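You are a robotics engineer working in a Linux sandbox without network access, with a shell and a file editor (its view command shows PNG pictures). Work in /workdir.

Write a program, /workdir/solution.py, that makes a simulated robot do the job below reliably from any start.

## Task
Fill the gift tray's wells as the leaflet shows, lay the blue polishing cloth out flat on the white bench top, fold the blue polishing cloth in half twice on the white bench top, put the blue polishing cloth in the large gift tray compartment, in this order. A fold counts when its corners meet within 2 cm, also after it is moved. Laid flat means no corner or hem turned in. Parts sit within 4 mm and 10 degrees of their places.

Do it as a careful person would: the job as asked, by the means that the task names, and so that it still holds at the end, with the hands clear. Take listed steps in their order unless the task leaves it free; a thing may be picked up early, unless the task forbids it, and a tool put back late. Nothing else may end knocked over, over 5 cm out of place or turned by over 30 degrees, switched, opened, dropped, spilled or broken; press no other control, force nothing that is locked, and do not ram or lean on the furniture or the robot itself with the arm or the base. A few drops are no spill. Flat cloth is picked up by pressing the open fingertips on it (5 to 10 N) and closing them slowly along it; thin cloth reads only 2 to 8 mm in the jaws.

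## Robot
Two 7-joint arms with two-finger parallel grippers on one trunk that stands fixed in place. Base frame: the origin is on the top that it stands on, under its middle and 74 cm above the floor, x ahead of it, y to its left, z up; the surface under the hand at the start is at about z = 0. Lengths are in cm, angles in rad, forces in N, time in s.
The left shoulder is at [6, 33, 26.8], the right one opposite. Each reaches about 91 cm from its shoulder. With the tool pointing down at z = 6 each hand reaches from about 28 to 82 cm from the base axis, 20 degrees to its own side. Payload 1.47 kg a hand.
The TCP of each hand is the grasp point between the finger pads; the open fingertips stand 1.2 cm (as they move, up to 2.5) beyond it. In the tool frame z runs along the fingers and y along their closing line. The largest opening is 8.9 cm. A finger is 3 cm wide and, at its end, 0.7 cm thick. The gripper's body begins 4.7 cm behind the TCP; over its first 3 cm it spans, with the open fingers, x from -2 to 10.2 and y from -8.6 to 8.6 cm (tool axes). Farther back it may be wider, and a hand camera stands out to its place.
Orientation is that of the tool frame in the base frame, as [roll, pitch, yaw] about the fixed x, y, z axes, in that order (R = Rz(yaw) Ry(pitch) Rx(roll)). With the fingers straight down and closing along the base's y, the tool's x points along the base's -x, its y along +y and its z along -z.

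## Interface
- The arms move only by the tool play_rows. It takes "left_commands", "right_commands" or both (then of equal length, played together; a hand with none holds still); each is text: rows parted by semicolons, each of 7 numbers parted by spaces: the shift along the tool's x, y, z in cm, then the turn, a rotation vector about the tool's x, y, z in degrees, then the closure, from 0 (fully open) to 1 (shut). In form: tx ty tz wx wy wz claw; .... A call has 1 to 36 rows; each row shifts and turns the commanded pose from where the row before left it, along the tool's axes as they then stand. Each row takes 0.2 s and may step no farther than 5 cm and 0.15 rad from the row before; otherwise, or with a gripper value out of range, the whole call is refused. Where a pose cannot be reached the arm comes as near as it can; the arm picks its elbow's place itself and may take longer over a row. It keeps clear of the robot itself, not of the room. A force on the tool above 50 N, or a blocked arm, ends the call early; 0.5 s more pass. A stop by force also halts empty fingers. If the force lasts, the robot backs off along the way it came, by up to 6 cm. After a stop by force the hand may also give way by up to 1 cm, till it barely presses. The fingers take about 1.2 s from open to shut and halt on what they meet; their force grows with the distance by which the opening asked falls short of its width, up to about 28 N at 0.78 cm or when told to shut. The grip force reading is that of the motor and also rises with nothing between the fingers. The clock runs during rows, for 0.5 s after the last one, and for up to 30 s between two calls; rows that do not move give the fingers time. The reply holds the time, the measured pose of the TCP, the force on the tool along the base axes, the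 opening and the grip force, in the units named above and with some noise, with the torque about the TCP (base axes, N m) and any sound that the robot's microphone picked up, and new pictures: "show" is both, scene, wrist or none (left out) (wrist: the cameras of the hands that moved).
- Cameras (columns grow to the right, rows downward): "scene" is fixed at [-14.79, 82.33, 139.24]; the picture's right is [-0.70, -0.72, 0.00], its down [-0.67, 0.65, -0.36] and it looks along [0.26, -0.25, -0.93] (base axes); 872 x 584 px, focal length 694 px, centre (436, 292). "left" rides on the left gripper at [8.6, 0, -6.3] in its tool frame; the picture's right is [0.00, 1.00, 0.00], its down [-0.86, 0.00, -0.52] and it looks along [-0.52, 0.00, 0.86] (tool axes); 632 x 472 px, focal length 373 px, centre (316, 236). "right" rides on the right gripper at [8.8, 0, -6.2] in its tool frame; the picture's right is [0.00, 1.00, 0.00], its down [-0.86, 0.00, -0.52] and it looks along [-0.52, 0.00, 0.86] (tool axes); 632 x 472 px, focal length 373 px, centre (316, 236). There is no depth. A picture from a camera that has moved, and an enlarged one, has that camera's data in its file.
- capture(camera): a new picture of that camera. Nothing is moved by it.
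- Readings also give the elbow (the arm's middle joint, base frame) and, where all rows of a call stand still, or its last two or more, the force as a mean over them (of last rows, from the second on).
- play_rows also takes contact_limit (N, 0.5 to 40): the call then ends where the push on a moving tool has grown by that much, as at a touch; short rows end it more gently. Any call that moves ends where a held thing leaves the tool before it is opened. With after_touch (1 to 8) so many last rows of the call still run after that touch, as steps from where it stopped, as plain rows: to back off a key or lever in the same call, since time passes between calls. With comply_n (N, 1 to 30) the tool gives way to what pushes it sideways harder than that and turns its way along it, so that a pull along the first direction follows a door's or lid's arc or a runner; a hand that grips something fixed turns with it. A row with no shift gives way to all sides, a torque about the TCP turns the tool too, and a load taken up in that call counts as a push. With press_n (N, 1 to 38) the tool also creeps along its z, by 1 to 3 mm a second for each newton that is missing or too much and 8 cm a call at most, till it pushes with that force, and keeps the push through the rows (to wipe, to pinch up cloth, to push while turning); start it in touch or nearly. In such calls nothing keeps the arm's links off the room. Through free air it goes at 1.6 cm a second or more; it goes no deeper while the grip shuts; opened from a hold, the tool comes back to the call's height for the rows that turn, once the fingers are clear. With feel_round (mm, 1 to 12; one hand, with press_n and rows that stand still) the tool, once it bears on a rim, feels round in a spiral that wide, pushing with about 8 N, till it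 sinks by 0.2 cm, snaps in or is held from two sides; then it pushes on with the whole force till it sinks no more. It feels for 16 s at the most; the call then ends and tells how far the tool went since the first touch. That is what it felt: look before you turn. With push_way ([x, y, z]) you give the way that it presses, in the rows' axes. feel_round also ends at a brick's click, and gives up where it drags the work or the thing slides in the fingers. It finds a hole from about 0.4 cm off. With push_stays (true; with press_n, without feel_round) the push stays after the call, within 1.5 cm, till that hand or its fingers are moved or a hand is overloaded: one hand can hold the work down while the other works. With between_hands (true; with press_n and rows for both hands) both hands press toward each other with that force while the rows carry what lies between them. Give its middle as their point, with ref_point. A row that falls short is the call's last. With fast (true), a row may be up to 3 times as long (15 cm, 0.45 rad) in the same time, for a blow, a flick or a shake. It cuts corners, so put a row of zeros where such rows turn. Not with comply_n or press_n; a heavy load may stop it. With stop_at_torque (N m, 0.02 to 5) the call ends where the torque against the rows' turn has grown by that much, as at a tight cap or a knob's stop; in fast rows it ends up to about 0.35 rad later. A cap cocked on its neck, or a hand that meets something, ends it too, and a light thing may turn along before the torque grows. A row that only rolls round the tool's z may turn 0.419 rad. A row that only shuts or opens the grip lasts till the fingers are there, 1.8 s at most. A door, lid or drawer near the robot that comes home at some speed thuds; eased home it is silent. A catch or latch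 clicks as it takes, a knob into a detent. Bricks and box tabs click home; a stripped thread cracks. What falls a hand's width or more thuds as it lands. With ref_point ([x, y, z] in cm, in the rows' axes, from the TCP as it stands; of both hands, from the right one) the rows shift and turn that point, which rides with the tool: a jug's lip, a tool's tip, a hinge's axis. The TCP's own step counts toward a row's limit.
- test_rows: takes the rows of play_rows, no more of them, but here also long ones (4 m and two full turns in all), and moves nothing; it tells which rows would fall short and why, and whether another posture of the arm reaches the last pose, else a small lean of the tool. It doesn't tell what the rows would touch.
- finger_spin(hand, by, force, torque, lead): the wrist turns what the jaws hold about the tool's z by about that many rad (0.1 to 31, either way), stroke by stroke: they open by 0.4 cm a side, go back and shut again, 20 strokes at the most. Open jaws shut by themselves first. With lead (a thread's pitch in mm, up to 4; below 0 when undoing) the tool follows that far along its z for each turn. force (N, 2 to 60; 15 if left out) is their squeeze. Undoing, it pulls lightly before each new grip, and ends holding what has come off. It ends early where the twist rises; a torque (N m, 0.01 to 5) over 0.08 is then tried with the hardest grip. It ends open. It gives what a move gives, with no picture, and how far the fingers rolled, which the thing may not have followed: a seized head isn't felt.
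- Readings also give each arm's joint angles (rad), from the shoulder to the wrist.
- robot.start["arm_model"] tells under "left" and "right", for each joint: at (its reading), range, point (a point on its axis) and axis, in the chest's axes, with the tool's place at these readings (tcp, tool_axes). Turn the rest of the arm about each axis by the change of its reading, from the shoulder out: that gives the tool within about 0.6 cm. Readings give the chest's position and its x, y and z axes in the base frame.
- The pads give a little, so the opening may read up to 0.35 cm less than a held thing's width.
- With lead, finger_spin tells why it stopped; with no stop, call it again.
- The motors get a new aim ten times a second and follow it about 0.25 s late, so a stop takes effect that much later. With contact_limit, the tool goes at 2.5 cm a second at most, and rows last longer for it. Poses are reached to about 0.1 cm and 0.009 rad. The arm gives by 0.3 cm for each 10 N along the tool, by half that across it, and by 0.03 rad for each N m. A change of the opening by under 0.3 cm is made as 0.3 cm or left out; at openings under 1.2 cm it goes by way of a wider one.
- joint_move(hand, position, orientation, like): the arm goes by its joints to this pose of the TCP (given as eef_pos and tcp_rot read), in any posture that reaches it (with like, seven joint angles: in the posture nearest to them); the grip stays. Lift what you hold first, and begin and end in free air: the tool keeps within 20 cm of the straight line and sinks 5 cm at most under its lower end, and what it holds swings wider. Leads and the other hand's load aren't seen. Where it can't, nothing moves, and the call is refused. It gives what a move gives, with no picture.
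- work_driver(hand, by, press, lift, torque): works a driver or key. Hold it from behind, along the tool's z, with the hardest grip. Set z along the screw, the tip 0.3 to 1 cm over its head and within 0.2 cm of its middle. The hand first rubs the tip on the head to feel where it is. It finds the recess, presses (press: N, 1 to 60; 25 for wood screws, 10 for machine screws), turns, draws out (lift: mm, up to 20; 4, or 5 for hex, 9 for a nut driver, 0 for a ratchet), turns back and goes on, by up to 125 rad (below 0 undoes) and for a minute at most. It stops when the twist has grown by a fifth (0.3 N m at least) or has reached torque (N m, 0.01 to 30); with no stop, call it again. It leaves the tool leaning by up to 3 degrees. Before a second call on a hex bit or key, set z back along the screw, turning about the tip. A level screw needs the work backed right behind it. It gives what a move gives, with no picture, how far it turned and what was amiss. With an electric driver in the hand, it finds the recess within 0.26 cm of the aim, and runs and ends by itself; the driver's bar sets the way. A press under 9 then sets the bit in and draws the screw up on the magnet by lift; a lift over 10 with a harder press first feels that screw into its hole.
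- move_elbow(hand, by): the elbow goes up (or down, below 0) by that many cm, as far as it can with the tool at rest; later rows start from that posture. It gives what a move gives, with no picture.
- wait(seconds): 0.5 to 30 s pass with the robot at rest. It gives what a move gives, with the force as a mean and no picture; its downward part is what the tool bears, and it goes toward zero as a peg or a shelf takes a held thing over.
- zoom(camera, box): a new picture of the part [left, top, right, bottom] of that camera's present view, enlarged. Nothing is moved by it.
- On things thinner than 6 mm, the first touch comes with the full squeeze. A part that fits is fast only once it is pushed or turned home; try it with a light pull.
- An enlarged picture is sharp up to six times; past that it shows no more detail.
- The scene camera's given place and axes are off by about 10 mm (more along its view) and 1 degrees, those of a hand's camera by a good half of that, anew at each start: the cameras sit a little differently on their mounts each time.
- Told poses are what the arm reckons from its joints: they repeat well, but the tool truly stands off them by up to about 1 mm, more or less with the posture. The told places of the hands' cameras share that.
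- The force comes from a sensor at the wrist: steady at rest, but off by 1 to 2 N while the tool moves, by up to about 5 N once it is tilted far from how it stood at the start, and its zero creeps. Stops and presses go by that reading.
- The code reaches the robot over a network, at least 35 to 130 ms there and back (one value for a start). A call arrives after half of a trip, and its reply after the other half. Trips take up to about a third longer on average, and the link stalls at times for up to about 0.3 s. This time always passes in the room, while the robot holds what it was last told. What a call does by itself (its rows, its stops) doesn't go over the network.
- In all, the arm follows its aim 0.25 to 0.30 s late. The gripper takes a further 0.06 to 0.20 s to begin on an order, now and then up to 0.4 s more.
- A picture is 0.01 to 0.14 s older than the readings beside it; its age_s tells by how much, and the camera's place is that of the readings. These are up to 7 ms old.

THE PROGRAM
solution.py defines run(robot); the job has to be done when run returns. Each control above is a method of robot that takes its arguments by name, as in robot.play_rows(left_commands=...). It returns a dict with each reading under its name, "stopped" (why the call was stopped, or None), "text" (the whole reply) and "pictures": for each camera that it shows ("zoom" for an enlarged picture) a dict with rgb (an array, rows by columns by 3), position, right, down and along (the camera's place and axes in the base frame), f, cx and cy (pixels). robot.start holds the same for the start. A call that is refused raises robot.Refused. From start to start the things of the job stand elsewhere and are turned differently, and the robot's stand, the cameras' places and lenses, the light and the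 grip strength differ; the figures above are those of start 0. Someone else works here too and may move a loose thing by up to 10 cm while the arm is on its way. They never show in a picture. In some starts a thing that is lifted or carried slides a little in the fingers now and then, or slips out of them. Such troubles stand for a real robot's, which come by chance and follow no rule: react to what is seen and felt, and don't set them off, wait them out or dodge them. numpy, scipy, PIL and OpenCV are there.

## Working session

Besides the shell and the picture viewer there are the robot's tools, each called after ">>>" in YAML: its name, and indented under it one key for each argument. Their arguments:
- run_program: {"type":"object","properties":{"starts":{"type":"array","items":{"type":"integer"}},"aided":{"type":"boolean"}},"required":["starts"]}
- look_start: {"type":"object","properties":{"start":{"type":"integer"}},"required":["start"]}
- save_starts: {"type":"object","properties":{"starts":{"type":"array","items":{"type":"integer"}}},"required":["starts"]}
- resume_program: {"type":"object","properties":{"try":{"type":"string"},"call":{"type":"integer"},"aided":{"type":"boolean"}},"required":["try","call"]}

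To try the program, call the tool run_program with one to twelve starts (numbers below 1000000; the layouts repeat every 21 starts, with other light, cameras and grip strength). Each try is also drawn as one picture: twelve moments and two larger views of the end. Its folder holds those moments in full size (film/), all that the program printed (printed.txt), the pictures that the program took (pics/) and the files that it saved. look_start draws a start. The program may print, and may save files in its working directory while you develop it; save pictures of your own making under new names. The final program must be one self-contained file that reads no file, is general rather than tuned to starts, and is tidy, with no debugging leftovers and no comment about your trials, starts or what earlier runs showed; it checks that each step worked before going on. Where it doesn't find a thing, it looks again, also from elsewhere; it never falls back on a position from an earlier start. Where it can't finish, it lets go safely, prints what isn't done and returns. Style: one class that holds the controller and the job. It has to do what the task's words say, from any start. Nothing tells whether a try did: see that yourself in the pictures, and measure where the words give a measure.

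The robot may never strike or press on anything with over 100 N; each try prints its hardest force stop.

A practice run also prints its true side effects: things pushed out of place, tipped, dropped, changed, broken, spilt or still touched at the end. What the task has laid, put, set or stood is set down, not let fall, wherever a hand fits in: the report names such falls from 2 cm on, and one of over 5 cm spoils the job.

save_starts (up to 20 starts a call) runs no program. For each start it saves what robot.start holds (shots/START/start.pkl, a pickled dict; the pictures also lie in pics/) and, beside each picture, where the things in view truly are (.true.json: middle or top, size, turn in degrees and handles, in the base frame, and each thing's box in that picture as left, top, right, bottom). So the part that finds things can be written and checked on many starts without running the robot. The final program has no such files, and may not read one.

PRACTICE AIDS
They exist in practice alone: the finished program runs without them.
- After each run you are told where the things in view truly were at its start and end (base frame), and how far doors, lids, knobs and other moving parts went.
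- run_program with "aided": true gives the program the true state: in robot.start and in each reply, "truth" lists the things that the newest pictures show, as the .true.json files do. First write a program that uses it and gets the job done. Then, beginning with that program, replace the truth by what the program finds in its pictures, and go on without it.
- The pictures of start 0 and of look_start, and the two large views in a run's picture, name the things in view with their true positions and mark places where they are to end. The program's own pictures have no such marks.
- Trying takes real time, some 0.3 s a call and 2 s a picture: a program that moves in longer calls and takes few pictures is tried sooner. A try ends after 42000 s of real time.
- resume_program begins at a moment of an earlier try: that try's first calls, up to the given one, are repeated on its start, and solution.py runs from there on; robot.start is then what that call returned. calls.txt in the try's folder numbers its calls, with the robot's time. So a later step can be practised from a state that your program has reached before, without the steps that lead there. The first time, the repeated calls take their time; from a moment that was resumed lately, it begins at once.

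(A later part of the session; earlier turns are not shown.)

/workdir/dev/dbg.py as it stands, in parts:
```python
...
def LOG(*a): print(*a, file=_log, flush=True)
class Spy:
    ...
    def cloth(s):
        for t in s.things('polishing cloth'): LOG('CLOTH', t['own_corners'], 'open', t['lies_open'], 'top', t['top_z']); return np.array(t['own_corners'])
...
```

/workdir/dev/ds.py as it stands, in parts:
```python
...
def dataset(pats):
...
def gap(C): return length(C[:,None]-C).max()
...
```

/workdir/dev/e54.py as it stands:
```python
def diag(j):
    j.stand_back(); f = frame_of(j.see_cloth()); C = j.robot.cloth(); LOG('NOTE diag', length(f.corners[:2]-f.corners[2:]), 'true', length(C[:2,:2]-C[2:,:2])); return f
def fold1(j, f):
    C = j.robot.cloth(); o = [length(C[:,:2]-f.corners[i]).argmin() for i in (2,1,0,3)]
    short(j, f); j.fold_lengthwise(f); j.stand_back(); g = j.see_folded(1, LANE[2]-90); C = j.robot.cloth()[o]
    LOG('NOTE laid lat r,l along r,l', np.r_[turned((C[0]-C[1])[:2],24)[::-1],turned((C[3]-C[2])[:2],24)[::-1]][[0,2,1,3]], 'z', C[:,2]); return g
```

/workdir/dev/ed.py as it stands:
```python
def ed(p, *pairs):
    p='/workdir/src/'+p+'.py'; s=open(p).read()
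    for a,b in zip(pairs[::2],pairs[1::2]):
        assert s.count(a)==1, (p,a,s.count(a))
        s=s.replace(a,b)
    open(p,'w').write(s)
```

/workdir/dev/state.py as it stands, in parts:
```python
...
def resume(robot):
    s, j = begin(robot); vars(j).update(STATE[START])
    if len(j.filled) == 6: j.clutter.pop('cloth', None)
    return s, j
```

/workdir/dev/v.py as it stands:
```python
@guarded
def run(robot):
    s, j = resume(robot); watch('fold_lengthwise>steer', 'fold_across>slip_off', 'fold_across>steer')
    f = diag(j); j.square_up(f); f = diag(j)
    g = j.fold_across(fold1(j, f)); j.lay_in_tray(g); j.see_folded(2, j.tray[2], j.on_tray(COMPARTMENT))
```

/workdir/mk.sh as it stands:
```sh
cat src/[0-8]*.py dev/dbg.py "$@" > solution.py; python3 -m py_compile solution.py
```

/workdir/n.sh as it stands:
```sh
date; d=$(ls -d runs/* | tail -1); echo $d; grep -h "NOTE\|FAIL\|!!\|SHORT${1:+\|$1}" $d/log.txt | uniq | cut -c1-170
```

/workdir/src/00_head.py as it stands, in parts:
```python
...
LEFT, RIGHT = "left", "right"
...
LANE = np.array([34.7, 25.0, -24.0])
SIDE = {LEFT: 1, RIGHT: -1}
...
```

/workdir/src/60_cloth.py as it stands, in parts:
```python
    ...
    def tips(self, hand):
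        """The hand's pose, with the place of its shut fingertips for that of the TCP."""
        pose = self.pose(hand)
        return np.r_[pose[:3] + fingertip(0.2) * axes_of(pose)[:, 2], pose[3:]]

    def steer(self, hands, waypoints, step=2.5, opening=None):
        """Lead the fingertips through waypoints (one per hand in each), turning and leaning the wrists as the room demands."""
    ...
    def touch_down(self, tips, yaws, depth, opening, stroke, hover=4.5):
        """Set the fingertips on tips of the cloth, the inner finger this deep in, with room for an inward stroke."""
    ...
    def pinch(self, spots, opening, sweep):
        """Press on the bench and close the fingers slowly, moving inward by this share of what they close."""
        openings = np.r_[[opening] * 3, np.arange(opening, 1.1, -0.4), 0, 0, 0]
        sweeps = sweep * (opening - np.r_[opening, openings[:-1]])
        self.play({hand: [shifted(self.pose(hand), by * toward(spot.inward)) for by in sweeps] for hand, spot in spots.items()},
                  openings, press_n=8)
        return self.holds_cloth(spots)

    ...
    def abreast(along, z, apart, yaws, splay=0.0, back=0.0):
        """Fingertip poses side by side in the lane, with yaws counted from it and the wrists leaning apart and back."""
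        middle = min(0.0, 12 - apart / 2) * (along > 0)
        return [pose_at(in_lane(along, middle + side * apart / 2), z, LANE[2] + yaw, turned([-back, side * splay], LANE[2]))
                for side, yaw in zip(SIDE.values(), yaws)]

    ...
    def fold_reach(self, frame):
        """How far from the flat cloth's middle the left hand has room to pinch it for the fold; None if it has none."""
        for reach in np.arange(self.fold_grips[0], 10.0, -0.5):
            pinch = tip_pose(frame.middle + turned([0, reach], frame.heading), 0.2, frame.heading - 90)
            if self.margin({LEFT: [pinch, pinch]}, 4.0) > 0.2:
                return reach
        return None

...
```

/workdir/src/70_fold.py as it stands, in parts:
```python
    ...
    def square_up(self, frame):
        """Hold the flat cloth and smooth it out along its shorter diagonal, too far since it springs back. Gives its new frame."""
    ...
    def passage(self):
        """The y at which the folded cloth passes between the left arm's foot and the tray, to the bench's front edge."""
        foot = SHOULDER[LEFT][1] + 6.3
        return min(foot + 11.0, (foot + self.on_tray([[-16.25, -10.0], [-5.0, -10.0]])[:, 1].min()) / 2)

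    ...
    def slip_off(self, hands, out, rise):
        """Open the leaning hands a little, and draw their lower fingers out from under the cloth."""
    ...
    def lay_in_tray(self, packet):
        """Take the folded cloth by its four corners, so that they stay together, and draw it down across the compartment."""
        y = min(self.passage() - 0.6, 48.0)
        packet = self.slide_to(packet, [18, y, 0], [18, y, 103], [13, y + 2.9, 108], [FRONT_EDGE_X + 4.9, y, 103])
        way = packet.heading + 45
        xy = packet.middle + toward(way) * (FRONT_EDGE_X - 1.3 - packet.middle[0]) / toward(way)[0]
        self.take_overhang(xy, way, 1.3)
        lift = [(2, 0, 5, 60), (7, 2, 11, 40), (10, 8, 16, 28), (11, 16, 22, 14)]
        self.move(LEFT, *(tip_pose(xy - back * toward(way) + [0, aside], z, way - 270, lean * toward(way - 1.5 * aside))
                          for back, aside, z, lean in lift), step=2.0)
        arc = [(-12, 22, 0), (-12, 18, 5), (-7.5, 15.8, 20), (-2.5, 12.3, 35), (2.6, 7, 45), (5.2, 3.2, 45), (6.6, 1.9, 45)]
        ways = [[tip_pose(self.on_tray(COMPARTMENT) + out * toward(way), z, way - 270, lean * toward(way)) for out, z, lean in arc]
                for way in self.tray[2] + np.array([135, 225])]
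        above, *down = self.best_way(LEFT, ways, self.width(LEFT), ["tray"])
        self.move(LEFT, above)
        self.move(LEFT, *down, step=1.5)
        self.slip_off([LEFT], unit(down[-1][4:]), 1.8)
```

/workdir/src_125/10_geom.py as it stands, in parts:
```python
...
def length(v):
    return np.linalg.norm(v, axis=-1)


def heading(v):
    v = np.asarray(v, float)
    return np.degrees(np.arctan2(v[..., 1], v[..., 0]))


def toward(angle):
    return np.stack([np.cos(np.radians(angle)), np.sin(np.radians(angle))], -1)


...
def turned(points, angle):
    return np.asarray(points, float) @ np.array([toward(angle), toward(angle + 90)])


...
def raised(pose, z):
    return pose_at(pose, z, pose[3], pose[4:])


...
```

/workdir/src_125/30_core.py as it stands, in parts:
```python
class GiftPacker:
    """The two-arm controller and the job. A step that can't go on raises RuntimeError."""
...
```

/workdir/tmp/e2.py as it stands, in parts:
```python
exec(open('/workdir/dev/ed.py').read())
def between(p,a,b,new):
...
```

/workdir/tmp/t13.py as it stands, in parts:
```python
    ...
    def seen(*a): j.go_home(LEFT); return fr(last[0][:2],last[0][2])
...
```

>>> resume_program:
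  try: "117_start97"
  call: 353
  aided: true

```text
start 97: the program ran to its end; ended at 897 s after 114 calls; force stops 0; side effects: none; picture: runs/132_start97/film.png
truly, at the start (base frame, cm): gift tray middle [22.8, 80.4, 1.1], turned -95.0 degrees; napkin ring middle [29.4, 58.1, 1.4], turned -91.0 degrees; thimble middle [32.0, 25.1, 1.4], turned -76.0 degrees; napkin ring middle [34.8, 64.9, 1.4], turned -70.0 degrees; pill pot middle [42.9, 38.7, 1.6], turned -109.0 degrees; polish phial middle [43.1, 45.4, 2.6], turned -81.0 degrees; brooch mount middle [11.8, 95.6, 1.3], turned -85.0 degrees; blue polishing cloth middle [19.5, 44.7, 1.6], its own corners [[13.7, 49.4, 0.1], [9.6, 43.4, 1.0], [29.2, 41.0, 0.1], [22.7, 53.4, 0.1]], 26% lying open; white bench top top [29.6, 19.2, 0.0], turned -90.0 degrees; large gift tray compartment top [16.6, 80.9, 0.4], turned -95.0 degrees; yellow t-shirt middle [19.9, -7.1, 3.2], its own corners (two of the hem, then the upper outer ends) [[12.0, -7.5, 0.1], [19.2, -6.7, 0.1], [24.8, -16.9, 0.1], [14.4, 0.6, 0.1]], the middle of its top edge [28.3, -9.3, 0.5], 20% lying open
truly, at the end (base frame, cm): gift tray middle [22.9, 80.4, 1.1], turned -95.0 degrees; napkin ring middle [30.1, 86.3, 1.9], turned -106.0 degrees; thimble middle [29.5, 79.9, 1.9], turned -91.0 degrees; napkin ring middle [29.0, 73.5, 1.9], turned -85.0 degrees; pill pot middle [36.1, 85.7, 2.1], turned 41.0 degrees; polish phial middle [35.6, 79.5, 3.1], turned -82.0 degrees; brooch mount middle [35.1, 73.0, 1.8], turned -4.0 degrees; blue polishing cloth middle [16.7, 81.6, 0.9], its own corners [[10.4, 75.0, 1.5], [10.2, 74.8, 0.7], [9.6, 75.0, 0.7], [9.6, 74.8, 0.6]], 26% lying open; white bench top top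 [29.6, 19.2, 0.0], turned -90.0 degrees; large gift tray compartment top [16.7, 80.9, 0.4], turned -95.0 degrees; yellow t-shirt middle [19.9, -7.1, 3.2], its own corners (two of the hem, then the upper outer ends) [[12.0, -7.5, 0.1], [19.2, -6.7, 0.1], [24.8, -16.9, 0.1], [14.4, 0.6, 0.1]], the middle of its top edge [28.3, -9.3, 0.5], 20% lying open; leaflet middle [52.2, 73.4, 13.3], turned -92.0 degrees
```

```bash
cd /workdir && echo 'python3 dev/sz.py - $(basename $d) | grep -v NOTE' >> n.sh; sh n.sh 'square_up '
```

```text
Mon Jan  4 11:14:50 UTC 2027
runs/132_start97
NOTE diag [39.91 41.47] true [40.13 39.09]
#8 [21s t=651] square_up l [  42.72   30.15    2.87 -112.51    0.06   12.77] z=2.87 F=[-1.3  0.2  6.5] M=[-2.  9.  1.] w=1.36,g=0.8 q3,7=0.4,0.8
#8 [21s t=651] square_up r [  20.36   19.7     2.67 -112.72  -10.26   -6.66] z=2.67 F=[ 3.6 -1.4  7.7] M=[13.  8.  8.] w=1.33,g=0.4 q3,7=-0.0,0.5
NOTE diag [41.15 40.88] true [40.07 40.24]
SHORT c1 0.8 z1.0 | c2 -0.3 z0.1 | c3 0.1 z0.1 | c0 1.1 z0.9
NOTE laid lat r,l along r,l [ 0.31  0.71 -0.03  0.12] z [0.1 0.1 1.2 0.1]
    !! stopped in row 4 (left hand): the held thing left the tool; the commanded pose is now the measured one
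132_start97 shsh
 bu [ 0.0  0.2 -0.1 -0.2] v [ 0.0 -0.1  0.2 -0.1] z [ 0.1  0.1  0.1  1.0] G 1.0
 bu [ 0.1  0.2 -0.1 -0.1] v [ 0.2  0.3 -0.1 -0.3] z [ 0.1  0.1  0.1  1.0] G 1.1
 bu [ 0.2  0.2  0.0 -0.4] v [ 0.1  0.3 -0.2 -0.3] z [-0.8 -0.7 -0.8  0.5] G 1.5
 bu [-0.3 -0.3  0.2  0.5] v [-0.1  0.1 -0.1  0.1] z [ 0.6  0.7  0.7  1.5] G 1.2
```

>>> resume_program:
  try: "117_start90"
  call: 277
  aided: true

```text
start 90: the program ran to its end; ended at 783 s after 116 calls; force stops 0; side effects: none; picture: runs/133_start90/film.png
truly, at the start (base frame, cm): gift tray middle [14.4, 67.2, 1.1], turned -78.0 degrees; napkin ring middle [37.0, 52.8, 1.4], turned -93.0 degrees; thimble middle [31.0, 26.9, 1.4], turned -69.0 degrees; napkin ring middle [36.8, 63.3, 1.4], turned -87.0 degrees; pill pot middle [43.8, 41.3, 1.6], turned -58.0 degrees; polish phial middle [31.4, 50.9, 2.6], turned -102.0 degrees; brooch mount middle [2.7, 91.4, 1.3], turned -71.0 degrees; blue polishing cloth middle [19.5, 44.7, 1.6], its own corners [[13.6, 49.4, 0.1], [9.6, 43.4, 1.0], [29.2, 41.0, 0.1], [22.7, 53.4, 0.1]], 26% lying open; white bench top top [29.6, 19.2, 0.0], turned -90.0 degrees; large gift tray compartment top [8.3, 65.9, 0.4], turned -78.0 degrees; yellow t-shirt middle [19.9, -7.1, 3.2], its own corners (two of the hem, then the upper outer ends) [[12.0, -7.5, 0.1], [19.2, -6.7, 0.1], [24.8, -16.9, 0.1], [14.4, 0.6, 0.1]], the middle of its top edge [28.3, -9.3, 0.5], 20% lying open; leaflet middle [51.3, 68.9, 13.3], turned -90.0 degrees
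truly, at the end (base frame, cm): gift tray middle [14.4, 67.2, 1.1], turned -78.0 degrees; napkin ring middle [22.2, 62.3, 1.9], turned -107.0 degrees; thimble middle [20.8, 68.5, 1.9], turned -70.0 degrees; napkin ring middle [19.6, 74.7, 1.9], turned -99.0 degrees; pill pot middle [25.5, 76.1, 2.1], turned -119.0 degrees; polish phial middle [26.9, 69.9, 3.1], turned -101.0 degrees; brooch mount middle [28.1, 63.5, 1.8], turned -78.0 degrees; blue polishing cloth middle [9.2, 65.6, 1.0], its own corners [[2.0, 71.5, 0.6], [0.5, 69.8, 1.5], [1.0, 71.3, 1.5], [1.4, 71.6, 0.6]], 26% lying open; large gift tray compartment top [8.3, 65.9, 0.4], turned -78.0 degrees; yellow t-shirt middle [19.9, -7.1, 3.2], its own corners (two of the hem, then the upper outer ends) [[12.0, -7.5, 0.1], [19.2, -6.7, 0.1], [24.8, -16.9, 0.1], [14.4, 0.6, 0.1]], the middle of its top edge [28.3, -9.3, 0.5], 20% lying open; leaflet middle [51.3, 68.9, 13.3], turned -90.0 degrees
```

```bash
cd /workdir && sh n.sh 'square_up '
```

```text
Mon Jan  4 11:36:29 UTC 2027
runs/133_start90
NOTE diag [41.09 38.79] true [40.63 39.42]
#8 [27s t=539] square_up l [  28.52   43.76    2.72 -111.08   -0.22   12.87] z=2.72 F=[ 1.3 -2.7  7.2] M=[ 4.  2. -3.] w=1.28,g=1.0 q3,7=0.3,0.3
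#8 [27s t=539] square_up r [  37.54   18.71    2.87 -111.6    -9.95   -6.38] z=2.87 F=[-0.3 -1.3  5.8] M=[ 9. 17.  3.] w=1.24,g=0.1 q3,7=-0.1,-0.1
NOTE diag [38.   40.53] true [38.61 40.76]
SHORT c2 -0.4 z0.1 | c3 0.5 z0.9 | c0 -0.2 z0.1 | c1 -0.7 z0.1
NOTE laid lat r,l along r,l [ 0.57  0.47 -0.69 -0.43] z [0.1 1.2 0.3 0.1]
    !! stopped in row 4 (left hand): the held thing left the tool; the commanded pose is now the measured one
133_start90 hshs
 bu [-0.5  0.0  0.6 -0.1] v [-0.5  0.4 -0.0  0.2] z [ 0.1  0.1  1.0  1.4] G 1.5
 bu [ 0.7  0.5 -0.1 -1.0] v [ 0.3  0.3  0.1 -0.8] z [ 0.1  0.1  2.1  2.1] G 2.8
 bu [ 0.9  0.4 -0.3 -1.0] v [ 0.3  0.4  0.4 -1.0] z [-0.1 -0.3  1.1  1.1] G 2.6
 bu [ 0.8  0.2 -0.2 -0.7] v [ 0.5  0.5  0.2 -1.2] z [ 0.6  0.6  1.5  1.5] G 2.4
```

```bash
cd /workdir && cat dev/fp.py; grep -n 'cap\|slide ' runs/133_start90/log.txt | tail -22 | cut -c1-150; python3 dev/fp.py 133_start90 'see_folded' 3 440
```

```text
exec(open('/workdir/dev/off.py').read())
# pictures after the last spread: RUN_start regex cols width
import re
ims=[]
for d in sorted(glob.glob(f'/workdir/runs/{sys.argv[1]}')):
  for f in sorted(glob.glob(d+'/c*.pkl'),key=lambda f:int(f.split('/c')[-1][:-4])):
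    w=pickle.load(open(f,'rb'))['who']
    if re.search(sys.argv[2],w):
        im=load(f)['rgb'][...,::-1].copy(); cv2.putText(im,d.split('start')[-1]+' '+f.split('/')[-1][:-4],(5,30),0,1,(0,0,255),2); ims.append(im)
montage(ims,int(sys.argv[3]),int(sys.argv[4]),'/workdir/tmp/a.png')
44:#27 cap right fold1>fold_lengthwise>steer
48:#29 cap left fold1>fold_lengthwise>steer
49:#30 cap right fold1>fold_lengthwise>steer
58:#38 cap left fold1>see_folded>see_cloth>look_from>look
66:#42 [180s t=615] fold_across>slide_to>slide l [ 13.1   47.72   2.76 -90.41  -0.78  23.79] z=2.76 F=[ 3.7 -2.4 16.2] M=[  6. -36.  -8.] w=5.12,g=3.6
67:#43 [183s t=616] fold_across>slide_to>slide l [ 12.9   47.56   3.81 -89.85  -0.15  24.18] z=3.81 F=[ 0.1 -0.1  0. ] M=[3. 1. 1.] w=5.0,g=0.1 q3,7=-
70:#45 cap left slide_to>slide>lift_off>steer
74:#49 cap left fold_across>slide_to>see_folded>see_cloth>look_from>look
80:#53 [208s t=634] fold_across>slide_to>slide l [ -0.12  47.61   2.8  -90.28  -0.34  24.93] z=2.8 F=[ 2.  -0.1  7.5] M=[  6. -15.   0.] w=5.04,g=1.1 
81:#54 [212s t=636] fold_across>slide_to>slide l [ -0.14  47.52   4.04 -90.25  -0.25  24.87] z=4.04 F=[ 0.3 -0.3 -0.1] M=[4. 4. 0.] w=5.0,g=0.1 q3,7=-
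83:#56 cap left slide_to>slide>lift_off>steer
87:#60 cap left fold_across>slide_to>see_folded>see_cloth>look_from>look
97:#68 cap left fold_across>steer
100:#70 cap left fold_across>slip_off
111:#81 cap left fold_across>see_folded>see_cloth>look_from>look
117:#85 [336s t=707] lay_in_tray>slide_to>slide l [ 12.98  50.06   2.79 -90.12  -0.82  19.83] z=2.79 F=[ 3.4 -3.  15.3] M=[ 12. -40.  -7.] w=5.04,g=3.
118:#86 [339s t=708] lay_in_tray>slide_to>slide l [ 12.79  49.76   3.79 -90.11   0.07  20.23] z=3.79 F=[ 0.  -0.6 -0.2] M=[6. 0. 0.] w=4.92,g=0.0 q3,7
123:#91 cap left lay_in_tray>slide_to>see_folded>see_cloth>look_from>look
129:#95 [367s t=727] lay_in_tray>slide_to>slide l [  0.58  47.04   2.9  -89.94  -0.22  24.98] z=2.9 F=[ 1.4 -0.3  3.8] M=[14. -7. -1.] w=5.04,g=0.7 q3
130:#96 [370s t=728] lay_in_tray>slide_to>slide l [  0.52  47.03   4.35 -89.97  -0.1   24.98] z=4.35 F=[ 0.2 -0.6  0. ] M=[ 8.  3. -2.] w=5.0,g=0.0 q3
134:#101 cap left lay_in_tray>slide_to>see_folded>see_cloth>look_from>look
149:#115 cap left see_folded>see_cloth>look_from>look
```

View /workdir/tmp/a.png

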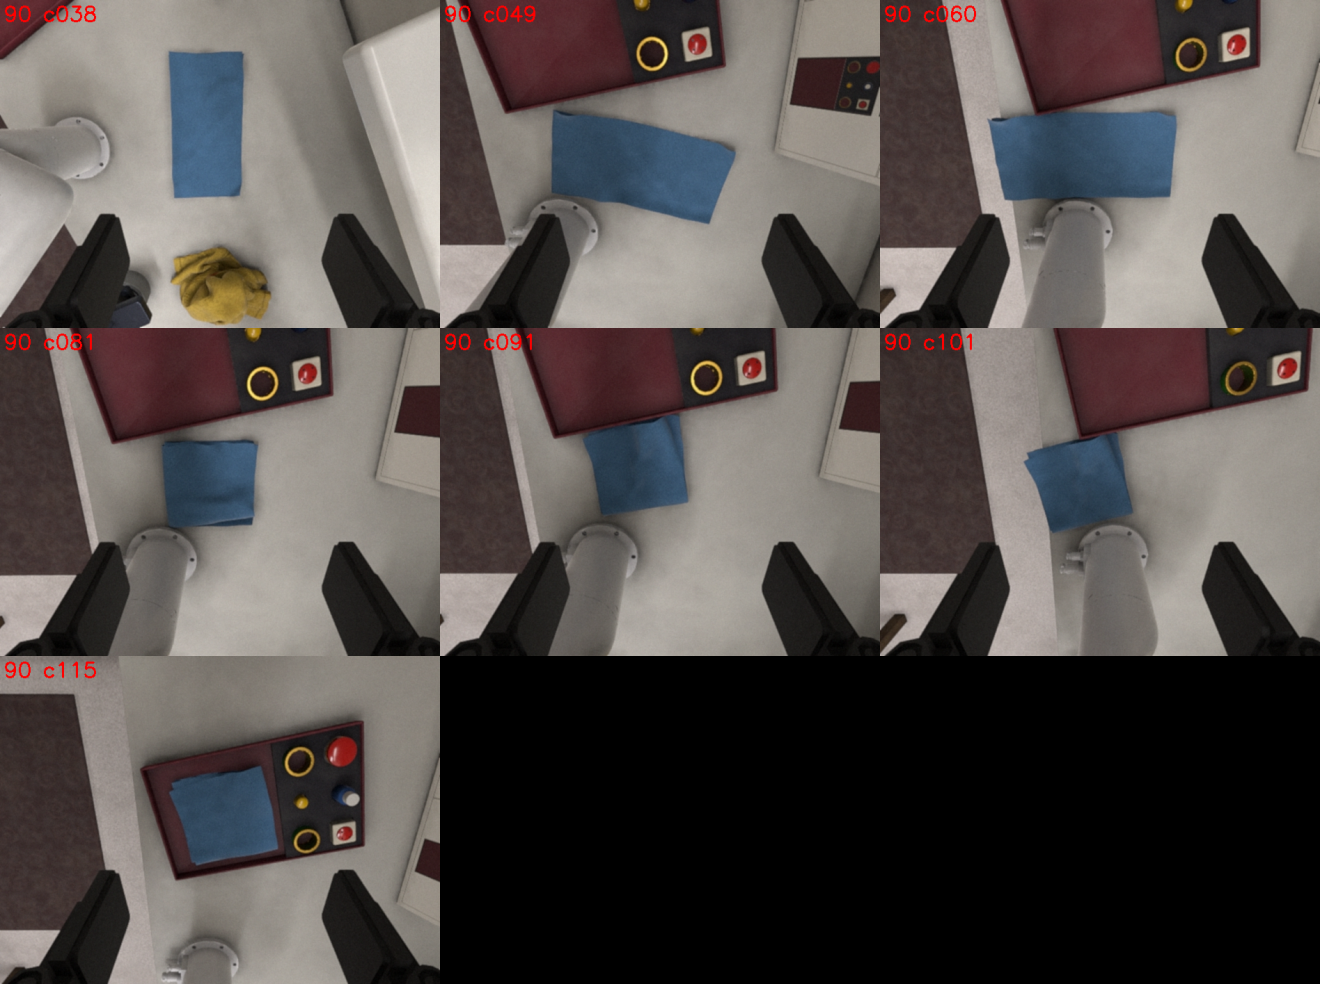

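```bash
cd /workdir && python3 - <<'E'
exec(open('dev/ed.py').read())
ed('70_fold','y = min(self.passage() - 0.6, 48.0)','y = min(self.passage() - 0.9, 48.0)',
'[18, y, 0], [18, y, 103], [13, y + 2.9, 108]','[15, y + 0.6, 0], [21, y - 1, 0], [21, y - 1, 103], [15.5, y + 3.1, 107]')
E
cat > tmp/t23.py <<'E'
exec(open('/workdir/dev/ds.py').read())
np.set_printoptions(precision=1,floatmode='fixed',sign=' ')
out=[]
for pat in sys.argv[1:]:
  for f in sorted(glob.glob(f'/workdir/runs/{pat}/log.txt')):
    R=dataset([f.split('/')[-2]]); seen={}; k=0; lays=0
    for l in open(f):
        if '= hang' in l: lays+=1
        if l.startswith('CORNER'):
            w=l.split()
            if len(w)>6: seen[int(w[6][1])]=(float(w[3]),float(w[5]),float(w[8]),float(w[12]))
        if l.startswith('SHORT'):
            r=R[k]; k+=1
            if hasattr(r,'bench'): out.append(f'{r.par} {r.name:7} n{lays:2d} '+' | '.join('%4.1f/%3.1f %4.1f/%3.1f'%seen.get(i,(9,9,9,9)) for i in r.order)+f' z{r.bench[:,2]} G{gap(r.bench):.1f}')
print('\n'.join(sorted(out)))
E
python3 tmp/t23.py '105_*' '117_*'; sh mk.sh dev/state.py dev/e54.py dev/v.py
```

```text
hshs 105_75  n 7  0.3/-0.0  0.4/0.3 |  0.3/0.4  0.2/0.6 |  0.4/0.2  0.3/0.3 |  0.2/-0.2  0.1/0.2 z[ 0.1  0.1  0.8  0.8] G1.1
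hshs 117_88  n 5  0.0/-0.1 -0.1/0.1 |  0.5/0.2  0.4/0.4 |  0.2/0.3  0.2/0.5 |  0.6/0.6  0.6/0.8 z[ 0.1  0.2  0.4  0.4] G2.8
hshs 117_90  n 3  0.5/0.0  0.5/0.1 |  0.5/0.6  0.4/0.9 |  0.3/0.0  0.2/0.1 | -0.1/-0.2 -0.1/0.1 z[ 0.1  0.1  1.4  1.1] G2.8
hshs 117_92  n 3  0.5/-0.0  0.5/0.1 |  0.3/0.2  0.3/0.5 |  0.8/0.8  0.9/1.2 |  0.6/-0.1  0.5/0.1 z[ 0.1  0.1  0.1  0.3] G1.7
hshs 117_93  n 3  0.2/-0.0  0.2/0.1 |  0.3/-0.0  0.2/0.1 |  0.6/1.0  0.5/1.0 |  0.6/0.6  0.6/0.7 z[ 0.2  0.2  0.1  0.5] G2.3
shsh 105_76  n 4  0.2/-0.1  0.1/0.1 |  0.1/-0.0 -0.0/0.1 |  0.6/-0.0  0.6/0.1 |  0.5/0.5  0.4/0.5 z[ 0.5  0.7  1.2  1.4] G0.9
shsh 105_79  n 4  0.4/-0.1  0.4/0.1 | -0.1/1.1 -0.6/1.6 |  0.4/-0.9  0.4/0.7 |  0.4/0.1  0.3/0.2 z[ 0.4  0.5  1.0  1.3] G1.2
shsh 105_80  n 4  0.3/-0.1  0.1/0.1 |  0.0/0.0 -0.1/0.1 |  0.6/0.6  0.7/0.7 |  0.2/0.4  1.0/0.1 z[ 0.1  0.1  0.6  0.6] G0.7
shsh 105_81  n 2  0.4/0.4  0.4/0.7 |  0.6/0.6  1.1/1.0 |  0.5/0.7  0.4/0.8 |  0.0/-0.2 -0.0/0.1 z[ 0.1  0.1  0.8  1.1] G1.5
shsh 105_82  n 2  0.5/0.5  0.5/0.7 |  0.5/0.5  0.6/0.6 |  0.4/0.3  0.5/0.5 |  0.1/-0.1  0.0/0.1 z[ 0.1  0.1  0.8  0.6] G2.0
shsh 105_84  n 2  0.6/0.3  0.6/0.7 |  0.2/-0.1  0.2/0.1 |  0.3/0.5  0.4/0.7 |  0.1/0.1 -0.0/0.4 z[ 0.1  0.1  0.7  1.0] G1.2
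shsh 105_85  n 2  0.5/0.4  0.5/0.5 |  0.4/0.1  0.2/0.1 |  0.6/0.7  0.5/0.8 |  0.0/0.1 -0.0/0.2 z[ 0.1  0.1  0.7  0.6] G1.6
shsh 105_86  n 2  0.4/0.0  0.4/0.3 |  9.0/9.0  9.0/9.0 |  0.3/0.4  0.4/0.7 |  0.1/-0.3  0.0/0.1 z[ 0.1  0.5  1.0  0.7] G1.2
shsh 117_87  n 4  0.4/-0.2  0.4/0.1 |  0.4/-0.2  0.4/0.1 |  0.2/0.2  0.3/0.3 |  0.4/0.3  0.3/0.5 z[ 0.1  0.2  0.2  0.6] G0.9
shsh 117_89  n 8  0.3/0.4  0.2/0.6 |  0.2/0.4  0.2/0.7 |  0.3/0.3  0.2/0.3 |  0.3/-0.0  0.2/0.3 z[ 0.1  0.9  0.7  1.3] G1.9
shsh 117_91  n 2  0.2/0.4  0.2/0.5 |  0.4/-0.2  0.3/0.1 |  0.3/0.4  0.3/0.5 |  0.0/-0.0  0.0/0.2 z[ 0.1  0.1  1.1  0.8] G2.8
shsh 117_92  n 9  0.1/0.0 -0.1/0.1 |  0.2/0.1  0.2/0.3 |  0.4/0.7  0.3/0.9 |  0.4/0.5  0.4/0.6 z[ 0.1  0.1  0.1  1.3] G1.3
shsh 117_94  n 2  0.5/0.3  0.5/0.5 |  0.5/0.1  0.5/0.4 |  0.7/-0.1  0.6/0.1 | -0.1/-0.0 -0.2/0.2 z[ 0.1  0.3  1.0  1.1] G1.5
shsh 117_95  n 2  0.4/0.2  0.3/0.2 |  9.0/9.0  9.0/9.0 |  0.8/-0.2  0.7/0.1 |  0.0/0.5  0.0/0.7 z[ 0.1  0.1  0.7  1.2] G1.9
shsh 117_97  n 2  0.2/-0.1  0.2/0.1 |  0.2/0.9  0.6/0.1 |  0.6/0.9  0.6/0.9 |  0.3/0.9  0.4/1.0 z[ 0.1  0.1  0.1  1.0] G2.5
shsh 117_98  n 2  0.5/0.2  0.5/0.5 |  0.5/0.7  0.4/0.1 |  0.5/0.5  0.6/0.7 |  0.0/-0.1 -0.1/0.1 z[ 0.1  0.1  0.9  1.0] G1.7
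```

>>> resume_program:
  try: "117_start90"
  call: 277
  aided: true

```text
start 90: the program ran to its end; ended at 784 s after 115 calls; force stops 0; side effects: none; picture: runs/134_start90/film.png
truly, at the start (base frame, cm): gift tray middle [14.4, 67.2, 1.1], turned -78.0 degrees; napkin ring middle [37.0, 52.8, 1.4], turned -93.0 degrees; thimble middle [31.0, 26.9, 1.4], turned -69.0 degrees; napkin ring middle [36.8, 63.3, 1.4], turned -87.0 degrees; pill pot middle [43.8, 41.3, 1.6], turned -58.0 degrees; polish phial middle [31.4, 50.9, 2.6], turned -102.0 degrees; brooch mount middle [2.7, 91.4, 1.3], turned -71.0 degrees; blue polishing cloth middle [19.5, 44.7, 1.6], its own corners [[13.6, 49.4, 0.1], [9.6, 43.4, 1.0], [29.2, 41.0, 0.1], [22.7, 53.4, 0.1]], 26% lying open; white bench top top [29.6, 19.2, 0.0], turned -90.0 degrees; large gift tray compartment top [8.3, 65.9, 0.4], turned -78.0 degrees; yellow t-shirt middle [19.9, -7.1, 3.2], its own corners (two of the hem, then the upper outer ends) [[12.0, -7.5, 0.1], [19.2, -6.7, 0.1], [24.8, -16.9, 0.1], [14.4, 0.6, 0.1]], the middle of its top edge [28.3, -9.3, 0.5], 20% lying open; leaflet middle [51.3, 68.9, 13.3], turned -90.0 degrees
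truly, at the end (base frame, cm): gift tray middle [14.4, 67.2, 1.1], turned -78.0 degrees; napkin ring middle [22.2, 62.3, 1.9], turned -107.0 degrees; thimble middle [20.8, 68.5, 1.9], turned -70.0 degrees; napkin ring middle [19.6, 74.7, 1.9], turned -99.0 degrees; pill pot middle [25.5, 76.1, 2.1], turned -119.0 degrees; polish phial middle [26.9, 69.9, 3.1], turned -101.0 degrees; brooch mount middle [28.1, 63.5, 1.8], turned -78.0 degrees; blue polishing cloth middle [8.6, 66.2, 1.1], its own corners [[0.8, 71.3, 0.6], [1.8, 69.8, 2.0], [0.4, 71.2, 1.9], [0.2, 70.9, 0.7]], 25% lying open; large gift tray compartment top [8.3, 65.9, 0.4], turned -78.0 degrees; yellow t-shirt middle [19.9, -7.1, 3.2], its own corners (two of the hem, then the upper outer ends) [[12.0, -7.5, 0.1], [19.2, -6.7, 0.1], [24.8, -16.9, 0.1], [14.4, 0.6, 0.1]], the middle of its top edge [28.3, -9.3, 0.5], 20% lying open; leaflet middle [51.3, 68.9, 13.3], turned -90.0 degrees
```

```bash
cd /workdir && sh n.sh; python3 dev/fp.py 134_start90 'see_folded' 3 440
```

```text
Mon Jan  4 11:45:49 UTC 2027
runs/134_start90
NOTE diag [41.1 38.8] true [40.63 39.42]
NOTE diag [38.31 40.8 ] true [38.74 41.13]
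SHORT c2 -0.4 z0.1 | c3 0.3 z0.9 | c0 -0.0 z0.1 | c1 -0.6 z0.1
NOTE laid lat r,l along r,l [ 0.19 -1.13 -0.3  -1.8 ] z [0.1 1.2 0.8 0.1]
    !! stopped in row 4 (left hand): the held thing left the tool; the commanded pose is now the measured one
134_start90 hshs
 bu [ 0.0  0.2  0.6 -0.8] v [ 0.1  0.7  0.2 -1.0] z [ 0.1  0.3  1.5  1.6] G 2.4
 bu [ 0.0 -0.6 -0.4  0.9] v [ 0.2  0.2  0.6 -0.8] z [ 0.1  0.2  1.5  1.6] G 2.3
 bu [ 0.2 -0.5 -0.6  0.8] v [ 0.1  0.0  0.5 -0.8] z [-0.5 -0.3  0.8  1.5] G 2.4
 bu [ 0.0 -0.6 -0.4  1.0] v [ 0.5  0.1  0.4 -1.0] z [ 0.6  0.7  1.9  2.0] G 2.3
```

View /workdir/tmp/a.png

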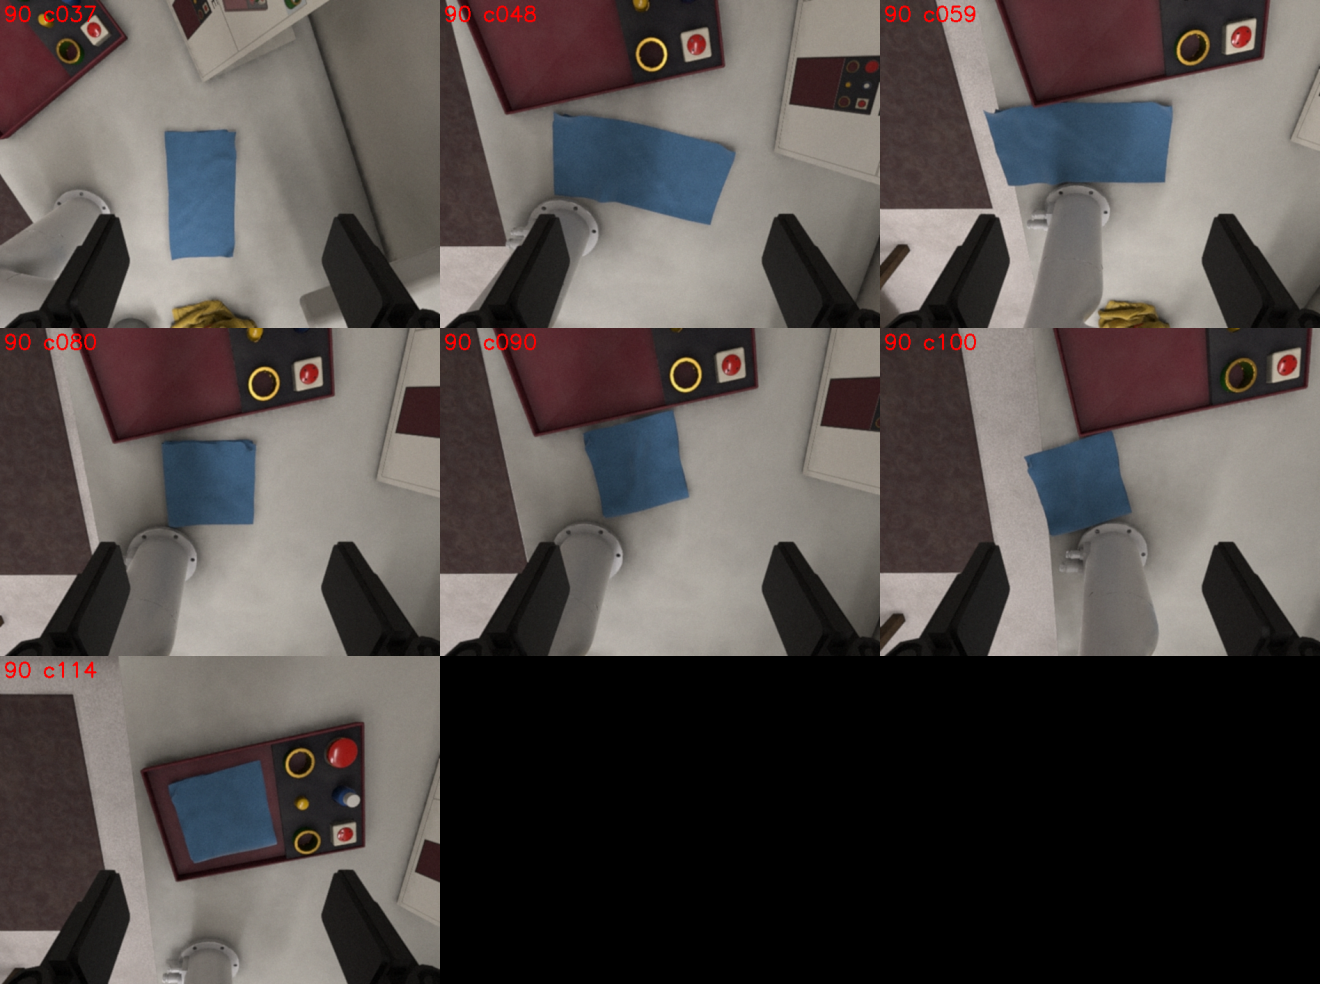

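```bash
cd /workdir && grep 'CORNER\|UNCURL\|SMOOTH\|= hang\|SHORT' runs/117_start90/log.txt | tail -12; cat > dev/x_fold.py <<'E'
ARC = [(9.5, 14.5, 8, 14), (8.5, 13, 8, 13), (3.5, 11.6, 8, 10), (-1.5, 10, 8, 10), (-5.3, 7, 10, 15), (-8, 3.5, 15, 17), (-9.3, 1.2, 17, 20)]
def fold_lengthwise(self, frame):
    way = heading([1, -1, -1, 1] @ frame.corners) - 90
    reaches = {LEFT: self.fold_reach(frame), RIGHT: -self.fold_grips[0]}
    apart = reaches[LEFT] - reaches[RIGHT]
    spots = {hand: SimpleNamespace(xy=frame.middle + turned([0.17, reach], way), inward=way) for hand, reach in reaches.items()}
    C = self.robot.cloth(); o = [length(C[:,:2]-frame.corners[i]).argmin() for i in (2,1,0,3)]
    self.touch_down(spots, dict.fromkeys(SIDE, way - 90), 2.0, 4.0, 0.0)
    self.pinch(spots, 4.0, 0.0)
    self.steer(SIDE, [[raised(self.tips(hand), 3.0) for hand in SIDE], self.abreast(4, 10, apart, (-90, -90), 5)], 1.8)
    for along, z, splay, back in ARC:
        self.steer(SIDE, [self.abreast(along, z, apart, (-90, -90), splay, back)], 1.5)
        self.robot.capture(camera=LEFT); C = self.robot.cloth()[o]
        LOG('NOTE', along, z, *np.round(np.c_[turned(C[:,:2]-LANE[:2],24), C[:,2]],1))
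    self.slip_off(SIDE, -toward(LANE[2]), 1.0)
GiftPacker.fold_lengthwise = fold_lengthwise
E
cat > dev/v.py <<'E'
@guarded
def run(robot):
    s, j = resume(robot)
    f = diag(j); f = j.square_up(f); fold1(j, f)
E
sh mk.sh dev/state.py dev/e54.py dev/x_fold.py dev/v.py
```

```text
   = hang 28.95 
   = hang 19.04 
   = hang 18.99 
CORNER 45 lack 0.30 h 0.0 c2 in 0.2 lat -0.2 z 0.1
CORNER -45 lack 0.47 h 0.6 c3 in 0.4 lat -0.0 z 0.9
CORNER 135 lack -0.11 h -0.2 c1 in -0.1 lat -0.2 z 0.1
CORNER -135 lack 0.53 h 0.0 c0 in 0.5 lat 0.2 z 0.1
SHORT c2 -0.3 z0.1 | c3 -0.1 z0.9 | c0 0.7 z0.1 | c1 -0.3 z0.1
```

>>> resume_program:
  try: "117_start90"
  call: 277
  aided: true

```text
start 90: the program ran to its end; ended at 601 s after 43 calls; force stops 0; side effects: none; picture: runs/135_start90/film.png
truly, at the start (base frame, cm): gift tray middle [14.4, 67.2, 1.1], turned -78.0 degrees; napkin ring middle [37.0, 52.8, 1.4], turned -93.0 degrees; thimble middle [31.0, 26.9, 1.4], turned -69.0 degrees; napkin ring middle [36.8, 63.3, 1.4], turned -87.0 degrees; pill pot middle [43.8, 41.3, 1.6], turned -58.0 degrees; polish phial middle [31.4, 50.9, 2.6], turned -102.0 degrees; brooch mount middle [2.7, 91.4, 1.3], turned -71.0 degrees; blue polishing cloth middle [19.5, 44.7, 1.6], its own corners [[13.6, 49.4, 0.1], [9.6, 43.4, 1.0], [29.2, 41.0, 0.1], [22.7, 53.4, 0.1]], 26% lying open; white bench top top [29.6, 19.2, 0.0], turned -90.0 degrees; large gift tray compartment top [8.3, 65.9, 0.4], turned -78.0 degrees; yellow t-shirt middle [19.9, -7.1, 3.2], its own corners (two of the hem, then the upper outer ends) [[12.0, -7.5, 0.1], [19.2, -6.7, 0.1], [24.8, -16.9, 0.1], [14.4, 0.6, 0.1]], the middle of its top edge [28.3, -9.3, 0.5], 20% lying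 open; leaflet middle [51.3, 68.9, 13.3], turned -90.0 degrees
truly, at the end (base frame, cm): gift tray middle [14.4, 67.2, 1.1], turned -78.0 degrees; napkin ring middle [22.2, 62.3, 1.9], turned -107.0 degrees; thimble middle [20.8, 68.5, 1.9], turned -70.0 degrees; napkin ring middle [19.6, 74.7, 1.9], turned -99.0 degrees; pill pot middle [25.5, 76.1, 2.1], turned -119.0 degrees; polish phial middle [26.9, 69.9, 3.1], turned -101.0 degrees; brooch mount middle [28.1, 63.5, 1.8], turned -78.0 degrees; blue polishing cloth middle [31.6, 26.1, 0.3], its own corners [[32.0, 10.9, 0.1], [43.9, 36.9, 0.1], [44.0, 36.6, 0.3], [32.2, 10.6, 1.2]], 50% lying open; white bench top top [29.6, 19.2, 0.0], turned -90.0 degrees; large gift tray compartment top [8.3, 65.9, 0.4], turned -78.0 degrees; yellow t-shirt middle [19.9, -7.1, 3.2], its own corners (two of the hem, then the upper outer ends) [[12.0, -7.5, 0.1], [19.2, -6.7, 0.1], [24.8, -16.9, 0.1], [14.4, 0.6, 0.1]], the middle of its top edge [28.3, -9.3, 0.5], 20% lying open; leaflet middle [51.3, 68.9, 13.3], turned -90.0 degrees
```

```bash
cd /workdir && sh n.sh; python3 dev/fp.py 135_start90 'fold_len' 4 330
```

```text
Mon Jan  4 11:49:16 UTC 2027
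runs/135_start90
NOTE diag [41.04 38.82] true [40.63 39.42]
SHORT c2 -0.4 z0.1 | c3 0.4 z0.9 | c0 -0.1 z0.1 | c1 -0.7 z0.1
NOTE 9.5 14.5 [  9.8 -14.5   1.4] [ 11.8 -14.5   1.8] [12.2 12.9  1.5] [ 6.4 12.7  1.4]
NOTE 8.5 13 [  9.1 -14.3   0.1] [ 11.2 -14.5   0.7] [12.5 12.2  0.4] [ 6.1 12.7  0.1]
NOTE 3.5 11.6 [  7.2 -14.7   0.1] [  8.5 -14.8   1. ] [ 9.1 13.2  0.1] [ 5.9 12.7  0.1]
NOTE -1.5 10 [  4.1 -14.1   0.1] [  5.1 -14.1   1. ] [ 5.5 14.2  0.1] [ 4.9 14.3  0.1]
NOTE -5.3 7 [  3.5 -14.    0.1] [  4.2 -14.1   1.2] [ 4.7 14.2  0.1] [ 4.  14.4  0.1]
NOTE -8 3.5 [  3.3 -14.    0.1] [  3.9 -14.1   1.3] [ 4.1 14.3  0.2] [ 3.6 14.6  0.1]
NOTE -9.3 1.2 [  3.2 -14.    0.1] [  3.5 -14.2   1.2] [ 3.7 14.3  0.3] [ 3.5 14.6  0.1]
NOTE laid lat r,l along r,l [ 0.19  0.23 -0.3  -0.21] z [0.1 1.2 0.3 0.1]
135_start90 hshs
```

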